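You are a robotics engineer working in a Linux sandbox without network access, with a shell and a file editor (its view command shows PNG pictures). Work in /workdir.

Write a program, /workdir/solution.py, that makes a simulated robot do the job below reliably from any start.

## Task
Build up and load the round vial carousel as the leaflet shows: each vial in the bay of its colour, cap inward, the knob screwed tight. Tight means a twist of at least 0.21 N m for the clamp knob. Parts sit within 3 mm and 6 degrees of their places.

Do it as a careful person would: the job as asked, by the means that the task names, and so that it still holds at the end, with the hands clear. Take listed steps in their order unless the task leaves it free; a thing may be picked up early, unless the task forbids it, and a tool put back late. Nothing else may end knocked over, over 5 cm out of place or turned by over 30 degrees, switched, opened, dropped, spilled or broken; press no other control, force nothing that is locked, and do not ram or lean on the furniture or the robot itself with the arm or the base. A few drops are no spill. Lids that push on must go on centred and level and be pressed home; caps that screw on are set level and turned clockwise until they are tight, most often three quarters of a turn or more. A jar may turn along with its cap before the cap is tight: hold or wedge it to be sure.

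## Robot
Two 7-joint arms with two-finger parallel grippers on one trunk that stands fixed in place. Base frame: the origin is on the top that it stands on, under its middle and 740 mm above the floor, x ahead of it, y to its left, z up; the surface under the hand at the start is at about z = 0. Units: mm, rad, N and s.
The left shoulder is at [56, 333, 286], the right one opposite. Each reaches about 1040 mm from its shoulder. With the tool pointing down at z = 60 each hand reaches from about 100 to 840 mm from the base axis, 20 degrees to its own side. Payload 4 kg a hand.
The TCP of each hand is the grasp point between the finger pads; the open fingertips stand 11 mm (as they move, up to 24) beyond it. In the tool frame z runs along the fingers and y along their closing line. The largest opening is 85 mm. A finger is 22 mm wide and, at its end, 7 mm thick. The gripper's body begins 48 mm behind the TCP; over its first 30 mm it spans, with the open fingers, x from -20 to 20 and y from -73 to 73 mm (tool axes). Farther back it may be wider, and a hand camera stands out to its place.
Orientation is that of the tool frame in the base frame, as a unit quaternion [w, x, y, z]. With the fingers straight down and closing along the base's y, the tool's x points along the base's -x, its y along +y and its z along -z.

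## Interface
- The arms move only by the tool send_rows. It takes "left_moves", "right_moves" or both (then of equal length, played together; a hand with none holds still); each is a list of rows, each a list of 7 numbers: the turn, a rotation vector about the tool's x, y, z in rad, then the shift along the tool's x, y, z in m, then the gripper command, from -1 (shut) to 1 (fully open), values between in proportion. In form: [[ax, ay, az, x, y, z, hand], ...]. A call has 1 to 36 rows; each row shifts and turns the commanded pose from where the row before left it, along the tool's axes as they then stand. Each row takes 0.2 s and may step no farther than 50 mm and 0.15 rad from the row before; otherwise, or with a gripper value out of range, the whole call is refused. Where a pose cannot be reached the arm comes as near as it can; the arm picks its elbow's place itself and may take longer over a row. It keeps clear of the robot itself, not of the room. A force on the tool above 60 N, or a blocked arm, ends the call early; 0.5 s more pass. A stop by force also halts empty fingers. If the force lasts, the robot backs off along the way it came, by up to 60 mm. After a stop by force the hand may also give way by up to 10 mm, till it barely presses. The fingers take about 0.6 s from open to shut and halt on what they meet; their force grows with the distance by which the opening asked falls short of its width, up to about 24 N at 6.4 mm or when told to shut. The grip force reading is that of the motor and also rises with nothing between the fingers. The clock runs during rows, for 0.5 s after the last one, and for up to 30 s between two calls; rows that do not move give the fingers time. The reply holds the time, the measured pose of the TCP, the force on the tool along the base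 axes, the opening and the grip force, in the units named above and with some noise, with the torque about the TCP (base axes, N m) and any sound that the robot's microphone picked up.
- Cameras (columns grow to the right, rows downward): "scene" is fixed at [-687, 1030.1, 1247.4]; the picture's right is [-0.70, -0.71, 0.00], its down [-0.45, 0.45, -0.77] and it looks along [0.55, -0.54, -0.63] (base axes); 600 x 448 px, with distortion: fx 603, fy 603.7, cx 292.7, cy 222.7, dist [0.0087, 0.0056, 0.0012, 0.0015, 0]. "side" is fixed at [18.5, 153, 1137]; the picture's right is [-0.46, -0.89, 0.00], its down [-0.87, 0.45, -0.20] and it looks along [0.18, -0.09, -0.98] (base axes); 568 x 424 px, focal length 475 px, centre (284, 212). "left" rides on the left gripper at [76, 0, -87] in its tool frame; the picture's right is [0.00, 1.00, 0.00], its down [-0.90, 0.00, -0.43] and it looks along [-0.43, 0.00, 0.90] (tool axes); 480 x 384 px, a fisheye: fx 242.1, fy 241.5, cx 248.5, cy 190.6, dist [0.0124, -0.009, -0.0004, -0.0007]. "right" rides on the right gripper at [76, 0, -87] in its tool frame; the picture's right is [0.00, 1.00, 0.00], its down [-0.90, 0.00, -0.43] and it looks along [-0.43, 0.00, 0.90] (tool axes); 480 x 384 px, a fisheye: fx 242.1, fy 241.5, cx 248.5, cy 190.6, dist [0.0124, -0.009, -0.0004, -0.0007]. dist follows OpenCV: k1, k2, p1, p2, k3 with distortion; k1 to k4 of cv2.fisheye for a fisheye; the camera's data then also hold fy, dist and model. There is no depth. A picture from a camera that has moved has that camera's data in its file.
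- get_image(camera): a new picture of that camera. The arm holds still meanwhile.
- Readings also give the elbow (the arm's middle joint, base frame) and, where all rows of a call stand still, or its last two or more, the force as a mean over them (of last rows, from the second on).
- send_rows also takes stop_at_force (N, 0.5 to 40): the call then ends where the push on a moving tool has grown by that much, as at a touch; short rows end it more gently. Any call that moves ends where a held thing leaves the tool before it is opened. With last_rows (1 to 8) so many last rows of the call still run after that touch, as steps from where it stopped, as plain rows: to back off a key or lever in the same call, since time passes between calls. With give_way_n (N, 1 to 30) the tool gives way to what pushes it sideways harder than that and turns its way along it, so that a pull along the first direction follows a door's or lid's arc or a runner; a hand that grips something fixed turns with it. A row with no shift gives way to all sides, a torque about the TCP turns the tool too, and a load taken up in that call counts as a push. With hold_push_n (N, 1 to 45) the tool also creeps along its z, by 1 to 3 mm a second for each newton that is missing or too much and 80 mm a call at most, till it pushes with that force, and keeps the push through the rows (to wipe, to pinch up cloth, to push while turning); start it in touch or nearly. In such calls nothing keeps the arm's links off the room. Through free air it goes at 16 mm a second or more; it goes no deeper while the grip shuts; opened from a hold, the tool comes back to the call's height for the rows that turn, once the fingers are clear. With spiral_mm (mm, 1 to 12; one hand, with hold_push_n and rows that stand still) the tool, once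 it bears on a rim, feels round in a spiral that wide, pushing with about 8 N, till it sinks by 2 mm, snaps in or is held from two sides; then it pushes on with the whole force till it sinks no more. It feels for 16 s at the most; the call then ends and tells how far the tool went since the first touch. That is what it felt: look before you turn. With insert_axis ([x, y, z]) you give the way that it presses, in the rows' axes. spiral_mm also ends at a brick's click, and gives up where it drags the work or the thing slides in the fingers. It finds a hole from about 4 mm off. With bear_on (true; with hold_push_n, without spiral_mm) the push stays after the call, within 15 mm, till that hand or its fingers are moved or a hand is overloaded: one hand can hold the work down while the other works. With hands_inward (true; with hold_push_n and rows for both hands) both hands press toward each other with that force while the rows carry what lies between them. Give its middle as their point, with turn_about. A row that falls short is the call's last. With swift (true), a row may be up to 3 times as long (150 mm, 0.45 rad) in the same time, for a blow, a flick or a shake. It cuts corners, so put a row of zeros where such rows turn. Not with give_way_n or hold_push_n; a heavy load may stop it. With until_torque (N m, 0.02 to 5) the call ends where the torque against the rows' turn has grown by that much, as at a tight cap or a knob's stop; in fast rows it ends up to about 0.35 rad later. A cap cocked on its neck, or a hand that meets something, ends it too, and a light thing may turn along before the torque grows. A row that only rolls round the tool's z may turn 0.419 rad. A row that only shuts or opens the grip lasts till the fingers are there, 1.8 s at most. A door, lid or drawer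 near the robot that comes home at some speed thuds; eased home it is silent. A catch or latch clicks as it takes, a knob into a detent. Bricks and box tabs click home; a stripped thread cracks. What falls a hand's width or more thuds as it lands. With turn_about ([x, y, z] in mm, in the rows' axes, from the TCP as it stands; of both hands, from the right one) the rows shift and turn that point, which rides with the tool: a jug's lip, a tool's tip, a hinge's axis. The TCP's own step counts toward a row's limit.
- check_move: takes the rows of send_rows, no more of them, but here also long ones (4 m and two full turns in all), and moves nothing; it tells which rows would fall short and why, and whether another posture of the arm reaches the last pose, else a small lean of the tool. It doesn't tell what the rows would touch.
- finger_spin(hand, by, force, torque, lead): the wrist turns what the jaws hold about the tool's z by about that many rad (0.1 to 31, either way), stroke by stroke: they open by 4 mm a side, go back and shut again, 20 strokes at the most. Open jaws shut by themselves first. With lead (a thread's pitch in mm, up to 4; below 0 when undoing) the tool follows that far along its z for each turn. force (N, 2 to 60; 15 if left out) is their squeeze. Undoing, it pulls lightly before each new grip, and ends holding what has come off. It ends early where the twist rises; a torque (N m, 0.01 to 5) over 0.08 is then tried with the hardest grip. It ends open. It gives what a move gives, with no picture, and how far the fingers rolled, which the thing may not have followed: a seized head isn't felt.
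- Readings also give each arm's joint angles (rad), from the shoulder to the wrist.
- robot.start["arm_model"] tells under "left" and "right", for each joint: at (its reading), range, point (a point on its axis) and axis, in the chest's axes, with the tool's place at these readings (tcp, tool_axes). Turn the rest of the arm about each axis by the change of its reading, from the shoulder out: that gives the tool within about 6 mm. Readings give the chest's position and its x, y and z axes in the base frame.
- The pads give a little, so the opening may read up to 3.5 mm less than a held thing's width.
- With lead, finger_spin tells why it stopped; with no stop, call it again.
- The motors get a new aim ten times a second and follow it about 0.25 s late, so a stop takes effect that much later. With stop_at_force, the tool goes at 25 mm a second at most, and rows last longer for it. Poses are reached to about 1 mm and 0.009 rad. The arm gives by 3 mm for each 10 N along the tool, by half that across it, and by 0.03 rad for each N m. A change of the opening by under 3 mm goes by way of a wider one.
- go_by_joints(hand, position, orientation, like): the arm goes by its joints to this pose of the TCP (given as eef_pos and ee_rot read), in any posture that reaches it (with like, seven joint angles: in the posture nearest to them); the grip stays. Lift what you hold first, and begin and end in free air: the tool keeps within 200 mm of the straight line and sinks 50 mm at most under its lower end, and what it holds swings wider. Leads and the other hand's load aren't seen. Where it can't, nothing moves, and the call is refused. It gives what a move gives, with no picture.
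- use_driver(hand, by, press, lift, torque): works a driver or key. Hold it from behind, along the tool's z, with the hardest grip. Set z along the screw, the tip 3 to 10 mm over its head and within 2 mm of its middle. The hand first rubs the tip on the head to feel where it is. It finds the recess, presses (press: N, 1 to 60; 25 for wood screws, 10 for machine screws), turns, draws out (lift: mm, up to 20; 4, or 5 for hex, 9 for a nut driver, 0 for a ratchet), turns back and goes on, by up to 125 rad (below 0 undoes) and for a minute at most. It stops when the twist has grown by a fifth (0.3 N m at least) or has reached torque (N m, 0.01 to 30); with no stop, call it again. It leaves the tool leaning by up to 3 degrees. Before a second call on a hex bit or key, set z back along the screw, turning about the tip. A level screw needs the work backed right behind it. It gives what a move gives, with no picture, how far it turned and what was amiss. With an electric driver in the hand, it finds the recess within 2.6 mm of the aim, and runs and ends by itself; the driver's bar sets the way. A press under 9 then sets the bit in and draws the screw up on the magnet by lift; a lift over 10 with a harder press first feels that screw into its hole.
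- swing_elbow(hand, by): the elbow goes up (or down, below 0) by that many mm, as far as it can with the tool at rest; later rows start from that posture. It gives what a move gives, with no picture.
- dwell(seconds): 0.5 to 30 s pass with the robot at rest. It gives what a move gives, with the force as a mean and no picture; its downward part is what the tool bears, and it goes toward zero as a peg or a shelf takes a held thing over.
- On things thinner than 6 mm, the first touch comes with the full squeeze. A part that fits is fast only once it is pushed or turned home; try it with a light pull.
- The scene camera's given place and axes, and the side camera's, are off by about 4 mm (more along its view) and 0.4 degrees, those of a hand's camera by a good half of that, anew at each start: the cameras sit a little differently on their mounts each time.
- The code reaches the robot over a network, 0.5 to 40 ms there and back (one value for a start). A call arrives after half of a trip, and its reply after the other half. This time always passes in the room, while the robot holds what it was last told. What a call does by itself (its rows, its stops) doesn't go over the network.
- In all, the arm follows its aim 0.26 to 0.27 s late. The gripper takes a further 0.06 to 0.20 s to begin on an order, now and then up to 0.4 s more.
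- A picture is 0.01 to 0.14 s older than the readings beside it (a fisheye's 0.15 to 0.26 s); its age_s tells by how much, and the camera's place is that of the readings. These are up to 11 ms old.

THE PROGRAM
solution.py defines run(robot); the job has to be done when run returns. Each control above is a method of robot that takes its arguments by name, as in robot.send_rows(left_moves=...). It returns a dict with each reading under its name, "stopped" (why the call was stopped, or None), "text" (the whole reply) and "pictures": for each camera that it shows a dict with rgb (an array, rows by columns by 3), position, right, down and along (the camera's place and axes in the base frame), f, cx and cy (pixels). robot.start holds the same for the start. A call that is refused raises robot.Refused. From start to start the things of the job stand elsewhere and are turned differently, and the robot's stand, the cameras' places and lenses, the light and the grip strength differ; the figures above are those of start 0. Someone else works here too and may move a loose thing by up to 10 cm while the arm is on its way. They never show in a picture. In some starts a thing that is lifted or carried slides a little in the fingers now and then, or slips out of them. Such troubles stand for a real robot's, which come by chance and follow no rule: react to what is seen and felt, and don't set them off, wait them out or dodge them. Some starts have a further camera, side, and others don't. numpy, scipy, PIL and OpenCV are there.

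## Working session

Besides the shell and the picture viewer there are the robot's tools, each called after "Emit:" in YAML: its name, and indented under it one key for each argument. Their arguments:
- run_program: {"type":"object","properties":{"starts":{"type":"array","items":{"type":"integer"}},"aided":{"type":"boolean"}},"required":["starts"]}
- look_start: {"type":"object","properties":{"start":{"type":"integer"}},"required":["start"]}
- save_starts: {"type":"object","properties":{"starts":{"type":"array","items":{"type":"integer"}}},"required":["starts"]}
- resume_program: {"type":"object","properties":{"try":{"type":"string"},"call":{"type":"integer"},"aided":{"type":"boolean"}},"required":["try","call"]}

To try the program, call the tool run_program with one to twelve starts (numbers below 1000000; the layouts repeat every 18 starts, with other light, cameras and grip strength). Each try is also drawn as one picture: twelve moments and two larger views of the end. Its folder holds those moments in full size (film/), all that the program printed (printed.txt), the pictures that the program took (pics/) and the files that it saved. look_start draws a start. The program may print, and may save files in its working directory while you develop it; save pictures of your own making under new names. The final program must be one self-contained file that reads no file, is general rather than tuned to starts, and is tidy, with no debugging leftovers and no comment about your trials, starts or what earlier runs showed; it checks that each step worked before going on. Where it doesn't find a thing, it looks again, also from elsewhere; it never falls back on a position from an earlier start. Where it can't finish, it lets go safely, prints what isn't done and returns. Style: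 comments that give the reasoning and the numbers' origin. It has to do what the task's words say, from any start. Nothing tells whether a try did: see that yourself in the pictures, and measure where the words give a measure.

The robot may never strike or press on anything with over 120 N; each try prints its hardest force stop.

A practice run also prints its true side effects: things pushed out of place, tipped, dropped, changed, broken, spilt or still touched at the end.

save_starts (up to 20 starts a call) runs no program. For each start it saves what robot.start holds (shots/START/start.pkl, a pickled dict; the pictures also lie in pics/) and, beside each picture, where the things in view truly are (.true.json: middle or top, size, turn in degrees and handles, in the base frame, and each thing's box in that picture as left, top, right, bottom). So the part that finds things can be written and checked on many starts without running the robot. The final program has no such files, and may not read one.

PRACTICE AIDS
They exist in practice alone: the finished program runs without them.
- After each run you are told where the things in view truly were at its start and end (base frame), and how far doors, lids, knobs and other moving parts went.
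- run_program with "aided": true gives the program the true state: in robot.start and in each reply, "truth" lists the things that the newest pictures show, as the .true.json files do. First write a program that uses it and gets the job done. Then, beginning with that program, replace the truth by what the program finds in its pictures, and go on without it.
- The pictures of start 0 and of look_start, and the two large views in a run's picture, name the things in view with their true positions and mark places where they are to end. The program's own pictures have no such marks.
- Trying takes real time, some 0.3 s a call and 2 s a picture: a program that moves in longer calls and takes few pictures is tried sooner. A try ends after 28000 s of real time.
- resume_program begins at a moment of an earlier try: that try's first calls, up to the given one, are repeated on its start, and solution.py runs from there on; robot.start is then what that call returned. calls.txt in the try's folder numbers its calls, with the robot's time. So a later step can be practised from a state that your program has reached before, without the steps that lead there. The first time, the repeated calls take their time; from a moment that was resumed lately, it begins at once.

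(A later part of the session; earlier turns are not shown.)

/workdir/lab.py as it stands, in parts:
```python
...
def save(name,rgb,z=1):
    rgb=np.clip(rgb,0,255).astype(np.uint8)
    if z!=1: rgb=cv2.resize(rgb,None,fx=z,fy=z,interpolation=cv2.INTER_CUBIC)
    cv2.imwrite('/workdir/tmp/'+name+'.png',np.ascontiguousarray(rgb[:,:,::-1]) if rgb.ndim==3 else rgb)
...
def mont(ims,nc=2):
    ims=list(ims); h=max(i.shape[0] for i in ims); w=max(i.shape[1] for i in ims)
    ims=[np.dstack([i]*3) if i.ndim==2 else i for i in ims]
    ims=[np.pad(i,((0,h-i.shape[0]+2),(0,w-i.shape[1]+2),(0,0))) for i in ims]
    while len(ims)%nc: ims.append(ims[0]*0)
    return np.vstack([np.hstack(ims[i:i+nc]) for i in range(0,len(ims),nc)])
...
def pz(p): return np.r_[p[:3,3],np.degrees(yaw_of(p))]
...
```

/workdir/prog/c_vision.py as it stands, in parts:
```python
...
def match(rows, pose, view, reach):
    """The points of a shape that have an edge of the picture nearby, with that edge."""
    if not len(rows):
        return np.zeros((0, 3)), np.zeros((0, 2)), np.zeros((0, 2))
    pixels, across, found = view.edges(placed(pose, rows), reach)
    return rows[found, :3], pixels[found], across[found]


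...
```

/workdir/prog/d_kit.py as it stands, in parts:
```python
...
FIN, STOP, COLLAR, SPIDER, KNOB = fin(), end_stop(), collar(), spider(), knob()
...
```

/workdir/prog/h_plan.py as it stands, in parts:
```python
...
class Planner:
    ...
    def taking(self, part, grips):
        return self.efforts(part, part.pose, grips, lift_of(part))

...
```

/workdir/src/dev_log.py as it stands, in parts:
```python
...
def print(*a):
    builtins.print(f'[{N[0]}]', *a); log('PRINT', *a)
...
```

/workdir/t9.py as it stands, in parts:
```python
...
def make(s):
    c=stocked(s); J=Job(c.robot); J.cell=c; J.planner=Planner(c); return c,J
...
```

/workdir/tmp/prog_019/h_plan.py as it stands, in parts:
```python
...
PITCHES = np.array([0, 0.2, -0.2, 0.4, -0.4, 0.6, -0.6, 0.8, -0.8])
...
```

```bash
cd /workdir; cat tmp/prog_019/h_plan.py; cat > t24.py <<'EOF'
from t9 import *
ims=[]
for s in (3,5,7,8,12):
    c,J=make(s); P=J.planner; print(s,'disc',pz(c.disc))
    for t in c.things:
        if t.kind in (STOP,KNOB) or (s==12 and t.kind.axle=='x'):
            T=P.taking(t,t.kind.plain_grips); n=len(t.kind.plain_grips)//len(PITCHES)
            print('  ',t.kind.name,pz(t.pose),[('RL'[a],PITCHES[g//n],g%n,round(T[a,g],1)) for a,g in zip(*np.nonzero(np.isfinite(T)))][:10])
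    ims.append(cv2.imread(f'shots/{s}/pics/000_scene.png')[:,:,::-1])
save('a',mont(ims,3))
EOF
python3 t24.py
```

```text
# ---------------------------------------------------------------------------------------------
# Choosing the arm and the grip
# ---------------------------------------------------------------------------------------------

# Near its own base an arm can't point straight down, so the hand may lean about the line on
# which its fingers close. That leaves the pads flat on the part.
PITCHES = np.array([0, 0.2, -0.2, 0.4, -0.4, 0.6, -0.6, 0.8, -0.8])
HOVER = 70.0    # from this far back along its fingers, a hand has the part in the middle of its picture
CARRY = 66.0    # a carried part's foot passes 11 mm over the seated fins and end stops
RELEASE = 0.6   # of the gap: a vial is let go with the fingers 1.6 mm from the fins


@dataclass
class Move:
    """One part, taken by one arm with one grip, to one place."""
    cost: float
    part: Thing
    choice: tuple         # the indices of the arm, the pitch and the grip's yaw
    turned: float         # by how much the part ends turned in its place, where that looks the same
    seat: Seat = None     # where it goes,
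    spot: np.ndarray = None  # or else where on the table it is set down, to be taken anew


class Planner:
    def __init__(self, cell):
        self.cell = cell
        self.failures = {}  # for each part, how often each choice has gone wrong

    def efforts(self, part, pose, above, gap):
        """How awkward it is to hold the part at a pose, for each arm, pitch and yaw of the grip;
        infinite where the arm can't, or would touch something on the way in or out."""
        cell, kind = self.cell, part.kind
        table = np.full((2, len(PITCHES), len(kind.grip_yaws())), np.inf)
        beside = MAST + [s for thing in cell.things for s in thing.solids()
                         if not thing.seat and thing is not part and thing.kind is not RACK]
        for a, arm in enumerate(cell.arms):
            other = cell.other(arm).solids(cell.other(arm).parked)
            solids = cell.solids(part) + other
            for (p, pitch), (w, yaw) in product(enumerate(PITCHES), enumerate(kind.grip_yaws())):
                tool = pose @ kind.grip(yaw, pitch)
                ends = [posture(arm.side, end) for end in
                        (tool @ shift(z=-HOVER), tool, shift(z=above - pose[2, 3]) @ tool)]
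                if any(end is None for end in ends) or np.abs(np.diff(ends, axis=0)).max() > 0.7:
                    continue
                way = np.r_[np.linspace(ends[0], ends[1], 4), np.linspace(ends[1], ends[2], 3)[1:]]
                if arm.clearance(way, solids, kind.width + gap).min() > 0.5:
                    room = min(arm.clearance(way, beside, kind.width + gap).min(),
                               arm.clearance(way, other, kind.width + gap).min() / 3)
                    limits = np.maximum(np.abs(ends) - JOINT_RANGE + 0.15, 0).max()
                    table[a, p, w] = abs(pitch) + max(0, 15 - room) / 8 + 4 * limits
        return table

    def taking(self, part):
        table = self.efforts(part, part.pose, CARRY, part.kind.gap)
        for choice, count in self.failures.get(part, {}).items():
            table[choice] += count
        return table

    def putting(self, part, seat):
        table = self.efforts(part, self.cell.disc @ seat.pose, seat.above, RELEASE * part.kind.gap)
        if part.kind is KNOB:
            table[:, 1:] = np.inf  # it is screwed on about the hand's own axis
        return table

    def failed(self, move):
        counts = self.failures.setdefault(move.part, {})
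        counts[move.choice] = counts.get(move.choice, 0) + 1

    def best(self, part, taking, putting, **goal):
        """The easiest grip that serves at both ends. A part that looks the same from several
        sides may go into its place any of these ways round."""
        total = taking[..., :, None] + putting[..., None, :]
        if part.kind.ways == 1:
            total += np.where(np.eye(2), 0, np.inf)
        for a, arm in enumerate(self.cell.arms):
            total[a] += 0.3 * arm.is_parked  # changing arms takes time
        a, p, taken, put = np.unravel_index(total.argmin(), total.shape)
        yaws = part.kind.grip_yaws()
        return Move(total.min(), part, (a, p, taken), yaws[put] - yaws[taken], **goal)

    def by_way_of_table(self, part, taking, putting):
        """A move to a free spot from which the part can be taken to its seat, or None."""
        cell = self.cell
        reach = length(part.kind.edges[:, :2]).max() + 25
        spots = cell.plan_round(cell.disc[:3, 3], 340, 30.0).at(0).reshape(-1, 3)
        round_them = spots[:, None] + [(*p, 0) for r in (reach / 3, reach) for p in circle(r, 12)]
        free = bare(cell.views, round_them).all(1)
        free &= distance_to(cell.solids(part), spots + (0, 0, reach + 1)) > reach
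        free &= distance_to([s for thing in cell.things for s in thing.solids()], spots) > reach
        # Spots are tried from those where the arms are most at ease, 400 mm from their bases.
        ease = sum(np.abs(length(spots[:, :2] - shoulder_of(arm.side)[:2]) - 400) for arm in cell.arms)
        moves = []
        for spot, yaw in product(spots[free][np.argsort(ease[free])], (0, PI / 2)[:1 + (part.kind.ways < 4)]):
            pose = flat(*spot[:2], yaw)
            there = self.efforts(part, pose, CARRY, part.kind.gap)
            move = self.best(part, taking, there, spot=pose)
            move.cost += self.best(part, there, putting).cost
            moves += [move] if move.cost < np.inf else []
            if len(moves) > 3:
                break
        return min(moves, key=lambda move: move.cost, default=None)

    def next_move(self, seats, later):
        """The next move towards one of the seats. The parts are shared out over these and the
        `later` seats of their kind, so that no awkward part is left with a seat it can't reach."""
        kind = seats[0].kind
        seats, parts = [s for s in seats if s.kind is kind], self.cell.loose(kind)
        every = seats + [seat for seat in later if seat.kind is kind]
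        takings = [self.taking(part) for part in parts]
        puttings = [self.putting(parts[0], seat) for seat in every]
        moves = [[self.best(part, taking, putting, seat=seat) for seat, putting in zip(every, puttings)]
                 for part, taking in zip(parts, takings)]
        costs = np.minimum([[move.cost for move in row] for row in moves], 50)
        shares = [(i, j) for i, j in zip(*linear_sum_assignment(costs + 0.1 * costs ** 2)) if j < len(seats)]
        for i, j in sorted(shares or [(0, 0)], key=lambda share: costs[share]):
            if costs[i, j] < 50:
                return moves[i][j]
            move = kind is not FIN and self.by_way_of_table(parts[i], takings[i], puttings[j])
            if move:
                return move
        raise Trouble(f"no grip was found for the {kind.name}")


3 disc [352.52 113.09   0.    -0.03]
   end stop [617.38 399.25   0.   178.58] []
   end stop [452.16 312.07   0.   150.55] [('L', 0, np.int64(0), np.float64(0.0)), ('L', 0, np.int64(1), np.float64(0.0)), ('L', 0.2, np.int64(0), np.float64(0.2)), ('L', 0.2, np.int64(1), np.float64(0.2)), ('L', -0.2, np.int64(0), np.float64(0.2)), ('L', -0.2, np.int64(1), np.float64(0.3)), ('L', 0.4, np.int64(0), np.float64(1.6)), ('L', -0.4, np.int64(1), np.float64(0.7)), ('L', -0.6, np.int64(1), np.float64(1.1))]
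   end stop [82.96 64.07  0.   41.77] [('R', 0.2, np.int64(1), np.float64(1.0)), ('R', 0.4, np.int64(1), np.float64(0.4)), ('R', -0.4, np.int64(0), np.float64(0.4)), ('R', 0.6, np.int64(1), np.float64(0.6)), ('R', -0.6, np.int64(0), np.float64(0.6)), ('R', 0.77, np.int64(1), np.float64(0.8)), ('R', -0.77, np.int64(0), np.float64(0.8))]
   end stop [ 43.6  199.13   0.    22.95] [('R', 0.77, np.int64(0), np.float64(1.3)), ('R', -0.77, np.int64(1), np.float64(1.3)), ('L', 0.6, np.int64(0), np.float64(1.0)), ('L', 0.77, np.int64(0), np.float64(0.8))]
   knob [ 148.45 -286.76    0.     27.11] [('R', 0.6, np.int64(3), np.float64(2.3)), ('R', 0.6, np.int64(4), np.float64(1.9)), ('R', 0.6, np.int64(5), np.float64(2.3)), ('R', 0.77, np.int64(3), np.float64(1.9)), ('R', 0.77, np.int64(5), np.float64(1.9)), ('L', 0.4, np.int64(3), np.float64(1.9)), ('L', 0.4, np.int64(4), np.float64(1.9)), ('L', 0.4, np.int64(5), np.float64(1.9)), ('L', 0.6, np.int64(4), np.float64(1.6)), ('L', 0.77, np.int64(5), np.float64(2.0))]
5 disc [352.83  62.65   0.    -0.2 ]
   end stop [564.84 323.79   0.   132.22] [('L', 0, np.int64(1), np.float64(0.0)), ('L', 0.2, np.int64(1), np.float64(0.2)), ('L', -0.2, np.int64(0), np.float64(0.2)), ('L', -0.2, np.int64(1), np.float64(1.9)), ('L', 0.4, np.int64(1), np.float64(0.4)), ('L', -0.4, np.int64(0), np.float64(0.4))]
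   end stop [533.74 276.14   0.     1.31] [('R', 0.4, np.int64(0), np.float64(1.1)), ('R', -0.4, np.int64(1), np.float64(1.1)), ('R', 0.6, np.int64(0), np.float64(1.2)), ('R', -0.6, np.int64(1), np.float64(1.2)), ('R', 0.77, np.int64(0), np.float64(1.9)), ('R', -0.77, np.int64(1), np.float64(1.2)), ('L', 0.2, np.int64(0), np.float64(1.6)), ('L', -0.2, np.int64(1), np.float64(1.1)), ('L', -0.6, np.int64(1), np.float64(1.7))]
   end stop [162.53 134.6    0.    83.8 ] [('R', 0, np.int64(1), np.float64(0.0)), ('R', 0.2, np.int64(1), np.float64(1.2)), ('R', -0.2, np.int64(1), np.float64(0.2)), ('R', -0.6, np.int64(1), np.float64(1.1)), ('L', 0.2, np.int64(0), np.float64(0.5)), ('L', -0.2, np.int64(1), np.float64(0.6)), ('L', 0.4, np.int64(0), np.float64(0.4)), ('L', 0.6, np.int64(0), np.float64(0.6)), ('L', 0.77, np.int64(0), np.float64(2.1))]
   end stop [451.26 231.84   0.    -0.95] [('R', 0, np.int64(0), np.float64(0.0)), ('R', 0, np.int64(1), np.float64(0.0)), ('R', 0.2, np.int64(0), np.float64(0.2)), ('R', -0.2, np.int64(1), np.float64(0.2)), ('R', 0.4, np.int64(0), np.float64(0.4)), ('R', -0.4, np.int64(1), np.float64(0.4)), ('R', 0.6, np.int64(0), np.float64(0.6)), ('R', -0.6, np.int64(1), np.float64(0.6)), ('R', 0.77, np.int64(0), np.float64(2.0)), ('R', -0.77, np.int64(1), np.float64(2.0))]
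   knob [ 64.98 -68.35   0.    -0.42] [('R', 0.77, np.int64(4), np.float64(2.4)), ('L', 0.2, np.int64(3), np.float64(1.2)), ('L', 0.4, np.int64(3), np.float64(0.7)), ('L', -0.4, np.int64(7), np.float64(0.7)), ('L', 0.6, np.int64(3), np.float64(1.0)), ('L', -0.6, np.int64(7), np.float64(1.0)), ('L', 0.77, np.int64(3), np.float64(1.2)), ('L', 0.77, np.int64(4), np.float64(2.4)), ('L', -0.77, np.int64(0), np.float64(2.4)), ('L', -0.77, np.int64(7), np.float64(1.3))]
7 disc [352.21 162.87   0.    -0.07]
   end stop [160.97 363.86   0.    76.54] [('L', 0.77, np.int64(1), np.float64(1.5))]
   end stop [555.16 450.64   0.   120.52] [('L', 0, np.int64(1), np.float64(0.7)), ('L', 0.2, np.int64(1), np.float64(0.2)), ('L', -0.2, np.int64(0), np.float64(1.7))]
   end stop [104.26 426.54   0.    36.12] [('L', 0.6, np.int64(1), np.float64(1.4))]
   end stop [151.54 251.71   0.    56.84] []
   knob [104.38 181.22   0.    13.81] [('R', 0, np.int64(0), np.float64(1.6)), ('R', 0, np.int64(1), np.float64(1.6)), ('R', 0, np.int64(2), np.float64(1.6)), ('R', 0, np.int64(3), np.float64(1.6)), ('R', 0, np.int64(4), np.float64(1.6)), ('R', 0.2, np.int64(2), np.float64(0.3)), ('R', 0.2, np.int64(3), np.float64(0.2)), ('R', 0.2, np.int64(4), np.float64(1.2)), ('R', -0.2, np.int64(0), np.float64(1.2)), ('R', -0.2, np.int64(6), np.float64(1.9))]
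8 disc [351.55  62.35   0.    -0.21]
   end stop [139.57 215.75   0.   167.69] [('R', 0, np.int64(0), np.float64(1.7)), ('R', 0.2, np.int64(0), np.float64(0.7)), ('R', -0.2, np.int64(1), np.float64(2.0)), ('R', 0.4, np.int64(0), np.float64(0.4)), ('R', -0.4, np.int64(1), np.float64(1.3)), ('R', 0.6, np.int64(0), np.float64(0.6)), ('R', -0.6, np.int64(1), np.float64(0.7)), ('R', -0.77, np.int64(1), np.float64(0.8)), ('L', 0.6, np.int64(0), np.float64(0.7))]
   end stop [124.68  23.46   0.   102.83] []
   end stop [462.74 273.09   0.     7.01] [('R', 0.2, np.int64(0), np.float64(0.2)), ('R', -0.2, np.int64(1), np.float64(0.2)), ('R', 0.4, np.int64(0), np.float64(0.4)), ('R', -0.4, np.int64(1), np.float64(0.4)), ('R', 0.6, np.int64(0), np.float64(0.6)), ('R', -0.6, np.int64(1), np.float64(0.6)), ('R', 0.77, np.int64(0), np.float64(1.6)), ('R', -0.77, np.int64(1), np.float64(1.6)), ('L', 0, np.int64(0), np.float64(0.3)), ('L', 0, np.int64(1), np.float64(0.0))]
   end stop [272.16 246.19   0.   151.08] [('R', 0, np.int64(0), np.float64(0.0)), ('R', 0, np.int64(1), np.float64(0.0)), ('R', 0.2, np.int64(0), np.float64(0.2)), ('R', 0.2, np.int64(1), np.float64(1.5)), ('R', -0.2, np.int64(0), np.float64(1.5)), ('R', -0.2, np.int64(1), np.float64(0.2)), ('R', 0.4, np.int64(0), np.float64(0.4)), ('R', -0.4, np.int64(1), np.float64(0.4)), ('R', 0.6, np.int64(0), np.float64(0.6)), ('R', -0.6, np.int64(1), np.float64(0.6))]
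   knob [ 313.74 -128.42    0.     32.71] [('R', 0, np.int64(1), np.float64(0.0)), ('R', 0, np.int64(2), np.float64(0.0)), ('R', 0, np.int64(3), np.float64(0.4)), ('R', 0, np.int64(4), np.float64(1.0)), ('R', 0, np.int64(5), np.float64(0.0)), ('R', 0, np.int64(6), np.float64(0.0)), ('R', 0, np.int64(7), np.float64(0.4)), ('R', 0.2, np.int64(2), np.float64(0.5)), ('R', 0.2, np.int64(3), np.float64(1.1)), ('R', 0.2, np.int64(4), np.float64(0.6))]
12 disc [352.63 462.39   0.    -0.17]
   purple vial [ 146.96  151.03   12.   -104.48] [('R', 0, np.int64(0), np.float64(1.4)), ('R', 0.2, np.int64(0), np.float64(1.8)), ('R', -0.2, np.int64(0), np.float64(1.6)), ('R', -0.6, np.int64(0), np.float64(2.2)), ('L', 0.4, np.int64(1), np.float64(1.8)), ('L', 0.6, np.int64(1), np.float64(2.3))]
   teal vial [ 293.41  112.68   12.   -103.64] [('R', 0, np.int64(0), np.float64(1.2)), ('R', 0, np.int64(1), np.float64(1.6)), ('R', 0.2, np.int64(0), np.float64(1.4)), ('R', 0.2, np.int64(1), np.float64(1.4)), ('R', -0.2, np.int64(0), np.float64(1.4)), ('R', 0.4, np.int64(0), np.float64(1.6)), ('R', 0.4, np.int64(1), np.float64(1.6)), ('R', -0.4, np.int64(0), np.float64(1.6)), ('R', -0.6, np.int64(0), np.float64(1.8)), ('L', 0, np.int64(0), np.float64(1.2))]
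   pink vial [ 194.44  138.49   12.   -105.09] [('R', 0, np.int64(0), np.float64(1.4)), ('R', 0.2, np.int64(0), np.float64(1.5)), ('R', -0.2, np.int64(0), np.float64(1.6)), ('R', 0.4, np.int64(0), np.float64(1.7)), ('R', -0.4, np.int64(0), np.float64(1.7)), ('R', -0.6, np.int64(0), np.float64(2.3)), ('L', 0.2, np.int64(1), np.float64(1.9)), ('L', -0.2, np.int64(0), np.float64(1.9)), ('L', 0.4, np.int64(1), np.float64(1.7)), ('L', -0.4, np.int64(0), np.float64(2.1))]
   orange vial [ 244.45  125.33   12.   -104.1 ] [('R', 0, np.int64(0), np.float64(1.2)), ('R', 0.2, np.int64(0), np.float64(1.4)), ('R', 0.2, np.int64(1), np.float64(1.9)), ('R', -0.2, np.int64(0), np.float64(1.4)), ('R', 0.4, np.int64(0), np.float64(1.6)), ('R', -0.6, np.int64(0), np.float64(2.0)), ('L', 0, np.int64(0), np.float64(1.6)), ('L', 0, np.int64(1), np.float64(1.6)), ('L', 0.2, np.int64(1), np.float64(1.4)), ('L', -0.2, np.int64(0), np.float64(1.4))]
   end stop [ 84.37 757.87   0.   131.77] [('L', 0, np.int64(0), np.float64(0.0)), ('L', 0, np.int64(1), np.float64(0.0)), ('L', 0.2, np.int64(0), np.float64(0.2)), ('L', 0.2, np.int64(1), np.float64(0.2)), ('L', -0.2, np.int64(0), np.float64(0.2)), ('L', -0.2, np.int64(1), np.float64(0.2)), ('L', 0.4, np.int64(0), np.float64(0.4)), ('L', 0.4, np.int64(1), np.float64(0.4)), ('L', -0.4, np.int64(0), np.float64(0.4)), ('L', -0.4, np.int64(1), np.float64(0.4))]
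   end stop [226.27 654.     0.     4.68] [('L', 0, np.int64(0), np.float64(0.1)), ('L', 0, np.int64(1), np.float64(0.1)), ('L', 0.2, np.int64(0), np.float64(0.2)), ('L', 0.2, np.int64(1), np.float64(0.2)), ('L', -0.2, np.int64(0), np.float64(0.2)), ('L', -0.2, np.int64(1), np.float64(0.2)), ('L', 0.4, np.int64(0), np.float64(0.4)), ('L', 0.4, np.int64(1), np.float64(0.4)), ('L', -0.4, np.int64(0), np.float64(0.4)), ('L', -0.4, np.int64(1), np.float64(0.4))]
   end stop [163.21 615.14   0.    89.2 ] [('L', 0, np.int64(0), np.float64(0.0)), ('L', 0, np.int64(1), np.float64(0.0)), ('L', 0.2, np.int64(1), np.float64(0.2)), ('L', 0.4, np.int64(1), np.float64(0.4)), ('L', 0.6, np.int64(1), np.float64(0.7)), ('L', 0.77, np.int64(1), np.float64(1.5))]
   end stop [183.78 451.27  -0.    92.52] []
   knob [ 81.54 429.83   0.    20.98] [('L', 0.6, np.int64(5), np.float64(1.3)), ('L', 0.6, np.int64(6), np.float64(1.8)), ('L', 0.77, np.int64(5), np.float64(1.6)), ('L', 0.77, np.int64(6), np.float64(1.6)), ('L', 0.77, np.int64(7), np.float64(2.8))]
```

View /workdir/tmp/a.png

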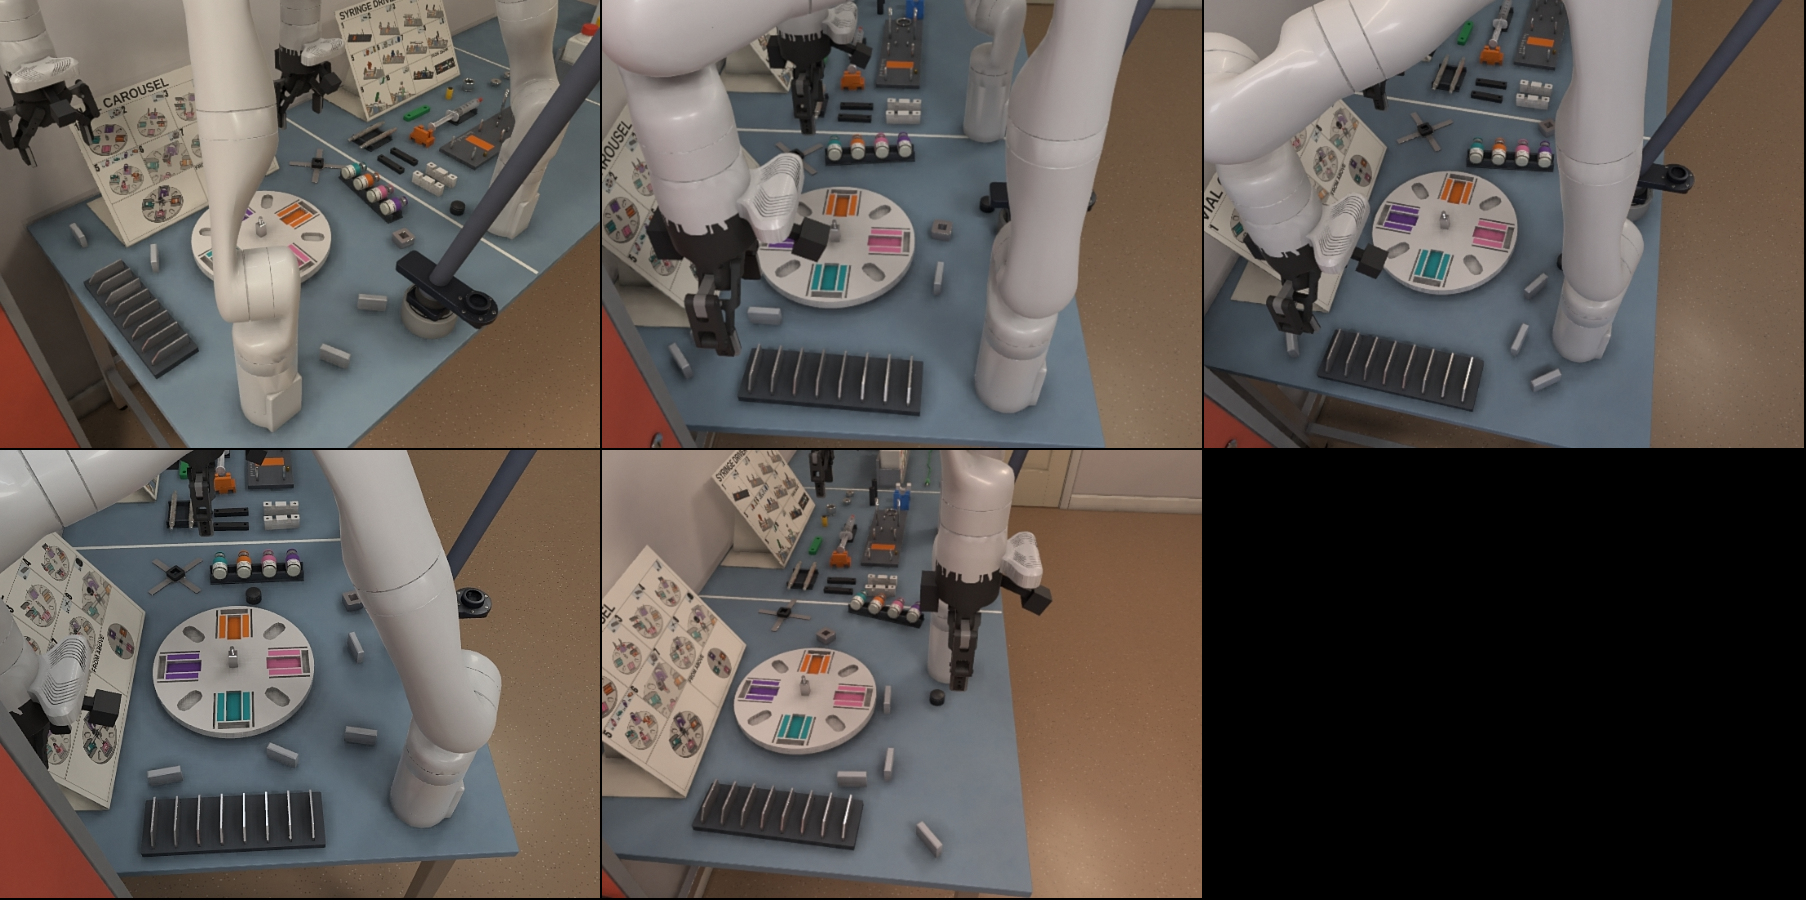

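```bash
cd /workdir; grep -h "< locate" runs/019_start*/log.txt | head -3; python3 - <<'EOF'
import re,glob,collections,numpy as np
R=collections.defaultdict(list)
for f in glob.glob('runs/019_start*/log.txt'):
    for l in open(f,errors='ignore'):
        m=re.match(r'< locate ([a-z ]+) \[.*\] ([0-9.]+)\) cpu',l)
        if m: R[m[1]].append(float(m[2]))
for k,v in R.items(): print(k,len(v),np.round(sorted(v)[:12],2),np.median(v))
EOF
grep -h "finger_spin" runs/019_start*/log.txt | cut -c1-420 | sed -e 's/F\[.*g[0-9.]* |//' | head -40
```

```text
< locate fin [469.7 357.6   5.  -90.7] = ([469.6 358.5   5.  -90.5] 0.83) cpu0.0
< locate fin [469.6 358.5   5.  -90.5] = ([469.6 357.6   5.  -90.6] 0.78) cpu0.0
< locate fin [451.   96.5  21.1   0.3] = ([449.8  96.9  21.1   0.3] 0.51) cpu0.0
fin 282 [0.15 0.32 0.35 0.38 0.39 0.39 0.4  0.4  0.4  0.41 0.42 0.42] 0.76
end stop 152 [0.06 0.09 0.22 0.36 0.39 0.41 0.41 0.43 0.45 0.45 0.46 0.46] 0.605
purple vial 36 [0.49 0.51 0.52 0.52 0.52 0.53 0.53 0.54 0.54 0.54 0.55 0.55] 0.565
teal vial 36 [0.54 0.55 0.55 0.56 0.56 0.57 0.57 0.58 0.59 0.6  0.6  0.6 ] 0.61
pink vial 36 [0.51 0.52 0.53 0.53 0.53 0.53 0.54 0.55 0.56 0.56 0.57 0.57] 0.6
orange vial 36 [0.52 0.56 0.56 0.58 0.58 0.58 0.58 0.59 0.59 0.6  0.6  0.61] 0.64
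collar 40 [0.29 0.42 0.43 0.43 0.45 0.45 0.45 0.46 0.46 0.51 0.54 0.58] 0.695
spider 42 [0.   0.   0.01 0.05 0.21 0.56 0.62 0.62 0.63 0.64 0.64 0.65] 0.75
knob 42 [0.4  0.4  0.43 0.45 0.48 0.49 0.51 0.52 0.53 0.53 0.56 0.6 ] 0.67
   #639 t1253 finger_spin {'by': 25, 'force': 20, 'torque': 0.33, 'lead': 1.25} p[351.7  63.7  99.8]  fingers rolled: 17.977 | strokes: 6
   #640 t1314 finger_spin {'by': 25, 'force': 20, 'torque': 0.33, 'lead': 1.25} p[351.5  63.8  97.9]  fingers rolled: 12.915 | strokes: 5
   #641 t1366 finger_spin {'by': 25, 'force': 20, 'torque': 0.33, 'lead': 1.25} p[350.8  64.3  97.8]  fingers rolled: 6.946 | strokes: 5 | stopped: the twist at the wrist rose to the torque asked for
   #634 t1233 finger_spin {'by': 25, 'force': 20, 'torque': 0.33, 'lead': 1.25} p[351.4  63.6 101.7]  fingers rolled: 13.963 | strokes: 5
   #635 t1293 finger_spin {'by': 25, 'force': 20, 'torque': 0.33, 'lead': 1.25} p[351.3  64.3 100.3]  fingers rolled: 12.566 | strokes: 5
   #636 t1360 finger_spin {'by': 25, 'force': 20, 'torque': 0.33, 'lead': 1.25} p[353.1  64.   99.4]  fingers rolled: 10.978 | strokes: 6 | stopped: the twist at the wrist rose to the torque asked for
   #732 t1388 finger_spin {'by': 25, 'force': 20, 'torque': 0.33, 'lead': 1.25} p[352.2 162.2 100.1]  fingers rolled: 17.977 | strokes: 6
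   #733 t1448 finger_spin {'by': 25, 'force': 20, 'torque': 0.33, 'lead': 1.25} p[352.1 162.3  98.7]  fingers rolled: 12.566 | strokes: 5
   #734 t1500 finger_spin {'by': 25, 'force': 20, 'torque': 0.33, 'lead': 1.25} p[351.9 161.7  98.1]  fingers rolled: 7.4 | strokes: 5 | stopped: the twist at the wrist rose to the torque asked for
   #616 t1185 finger_spin {'by': 25, 'force': 20, 'torque': 0.33, 'lead': 1.25} p[351.2 264.3 100.7]  fingers rolled: 17.628 | strokes: 6
   #617 t1245 finger_spin {'by': 25, 'force': 20, 'torque': 0.33, 'lead': 1.25} p[351.8 263.8  98.6]  fingers rolled: 12.566 | strokes: 5
   #618 t1298 finger_spin {'by': 25, 'force': 20, 'torque': 0.33, 'lead': 1.25} p[351.3 264.2  98.2]  fingers rolled: 8.308 | strokes: 5 | stopped: the twist at the wrist rose to the torque asked for
   #670 t1348 finger_spin {'by': 25, 'force': 20, 'torque': 0.33, 'lead': 1.25} p[352.   63.1  99.4]  fingers rolled: 17.977 | strokes: 6
   #671 t1408 finger_spin {'by': 25, 'force': 20, 'torque': 0.33, 'lead': 1.25} p[351.6  63.4  98.3]  fingers rolled: 12.915 | strokes: 5
   #672 t1460 finger_spin {'by': 25, 'force': 20, 'torque': 0.33, 'lead': 1.25} p[351.   62.5  97.9]  fingers rolled: 6.946 | strokes: 5 | stopped: the twist at the wrist rose to the torque asked for
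   #686 t1339 finger_spin {'by': 25, 'force': 20, 'torque': 0.33, 'lead': 1.25} p[350.6  62.8 105.3]  fingers rolled: 13.963 | strokes: 5
   #687 t1400 finger_spin {'by': 25, 'force': 20, 'torque': 0.33, 'lead': 1.25} p[351.   63.2 103.8]  fingers rolled: 12.741 | strokes: 5
   #688 t1470 finger_spin {'by': 25, 'force': 20, 'torque': 0.33, 'lead': 1.25} p[352.6  63.6 102. ]  fingers rolled: 11.886 | strokes: 6 | stopped: the twist at the wrist rose to the torque asked for
   #636 t1207 finger_spin {'by': 25, 'force': 20, 'torque': 0.33, 'lead': 1.25} p[352.8 163.8 101. ]  fingers rolled: 17.977 | strokes: 6
   #637 t1268 finger_spin {'by': 25, 'force': 20, 'torque': 0.33, 'lead': 1.25} p[352.1 164.4  99.6]  fingers rolled: 12.566 | strokes: 5
   #638 t1320 finger_spin {'by': 25, 'force': 20, 'torque': 0.33, 'lead': 1.25} p[350.8 164.4 100. ]  fingers rolled: 7.4 | strokes: 5 | stopped: the twist at the wrist rose to the torque asked for
   #623 t1219 finger_spin {'by': 25, 'force': 20, 'torque': 0.33, 'lead': 1.25} p[352.9  64.1 100.7]  fingers rolled: 17.977 | strokes: 6
   #624 t1279 finger_spin {'by': 25, 'force': 20, 'torque': 0.33, 'lead': 1.25} p[352.3  63.4  99.4]  fingers rolled: 12.915 | strokes: 5
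   #625 t1330 finger_spin {'by': 25, 'force': 20, 'torque': 0.33, 'lead': 1.25} p[352.5  63.7  98.7]  fingers rolled: 6.946 | strokes: 5 | stopped: the twist at the wrist rose to the torque asked for
   #663 t1330 finger_spin {'by': 25, 'force': 20, 'torque': 0.33, 'lead': 1.25} p[352.   63.9  99.9]  fingers rolled: 13.963 | strokes: 5
   #664 t1390 finger_spin {'by': 25, 'force': 20, 'torque': 0.33, 'lead': 1.25} p[350.7  64.1  98.8]  fingers rolled: 12.566 | strokes: 5
   #665 t1456 finger_spin {'by': 25, 'force': 20, 'torque': 0.33, 'lead': 1.25} p[352.3  63.6  96.9]  fingers rolled: 10.978 | strokes: 6 | stopped: the twist at the wrist rose to the torque asked for
   #642 t1273 finger_spin {'by': 25, 'force': 20, 'torque': 0.33, 'lead': 1.25} p[350.8  62.8 101.4]  fingers rolled: 13.963 | strokes: 5
   #643 t1332 finger_spin {'by': 25, 'force': 20, 'torque': 0.33, 'lead': 1.25} p[350.8  62.4  99. ]  fingers rolled: 12.566 | strokes: 5
   #644 t1399 finger_spin {'by': 25, 'force': 20, 'torque': 0.33, 'lead': 1.25} p[351.3  63.3  97.6]  fingers rolled: 11.414 | strokes: 6 | stopped: the twist at the wrist rose to the torque asked for
   #640 t1222 finger_spin {'by': 25, 'force': 20, 'torque': 0.33, 'lead': 1.25} p[350.7 162.5 100.5]  fingers rolled: 17.977 | strokes: 6
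   #641 t1282 finger_spin {'by': 25, 'force': 20, 'torque': 0.33, 'lead': 1.25} p[351.1 163.   99.2]  fingers rolled: 12.566 | strokes: 5
   #642 t1334 finger_spin {'by': 25, 'force': 20, 'torque': 0.33, 'lead': 1.25} p[349.6 163.1  98.6]  fingers rolled: 7.383 | strokes: 5 | stopped: the twist at the wrist rose to the torque asked for
   #611 t1190 finger_spin {'by': 25, 'force': 20, 'torque': 0.33, 'lead': 1.25} p[351.   63.1 101.8]  fingers rolled: 13.963 | strokes: 5
   #612 t1250 finger_spin {'by': 25, 'force': 20, 'torque': 0.33, 'lead': 1.25} p[351.6  64.5 100.6]  fingers rolled: 12.566 | strokes: 5
   #613 t1316 finger_spin {'by': 25, 'force': 20, 'torque': 0.33, 'lead': 1.25} p[352.2  64.2  99. ]  fingers rolled: 10.996 | strokes: 6 | stopped: the twist at the wrist rose to the torque asked for
```

```bash
cd /workdir; for f in runs/019_start*/log.txt; do awk -v f=$f '/^STATE/{s=$0} /^> /{w=$2} /^   #/{n=$1} /< locate/{r=$(NF-1); sub(/\)/,"",r); if (r+0<0.37) print f, n, w, $0}' $f; done | cut -c1-200
```

```text
runs/019_start0/log.txt #170 let_go < locate fin [383.9 -36.4  21.1 -90.5] = ([385.7 -89.   21.1 -92.3] 0.15) cpu0.0
runs/019_start13/log.txt #122 let_go < locate fin [450.1  30.1  21.1   0.1] = ([449.   30.3  21.1  -0.6] 0.35) cpu0.0
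runs/019_start13/log.txt #594 let_go < locate collar [353.   62.8  31.1   0.6] = ([352.5  62.3  31.1  -0.8] 0.29) cpu0.0
runs/019_start13/log.txt #602 take < locate spider [ 553.1 -227.6    0.    78. ] = ([ 553.1 -227.6    0.    78. ] 0.21) cpu0.1
runs/019_start13/log.txt #609 take < locate spider [ 553.1 -227.6    0.    78. ] = ([ 550.2 -228.8    0.    83.9] 0.00) cpu0.1
runs/019_start13/log.txt #618 look_for < locate spider [ 445.1 -303.6    0.    87.6] = ([ 441.1 -308.3    0.    81.6] 0.05) cpu0.2
runs/019_start13/log.txt #618 look_for < locate spider [ 489.1 -305.6    0.     0. ] = ([ 496.9 -311.7    0.     4.9] 0.00) cpu0.2
runs/019_start13/log.txt #618 look_for < locate spider [ 743.1 -303.6    0.     0. ] = ([ 749.1 -313.8    0.     0.9] 0.01) cpu0.2
runs/019_start2/log.txt #389 take < locate end stop [134.  424.5   0.  152.3] = ([133.5 423.4   0.  151.3] 0.36) cpu0.1
runs/019_start2/log.txt #395 look_for < locate end stop [ 46.  368.5   0.   19.3] = ([ 34.4 365.2   0.   18. ] 0.22) cpu0.1
runs/019_start2/log.txt #395 look_for < locate end stop [ 20.  288.5   0.   45. ] = ([ 16.8 294.8   0.   41.3] 0.09) cpu0.1
runs/019_start2/log.txt #395 look_for < locate end stop [ 28.  326.5   0.  141.4] = ([ 30.8 325.7   0.  144.9] 0.06) cpu0.1
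runs/019_start9/log.txt #294 let_go < locate fin [ 251.5   28.6   21.1 -179.9] = ([252.9  28.6  21.1 180. ] 0.32) cpu0.0
```

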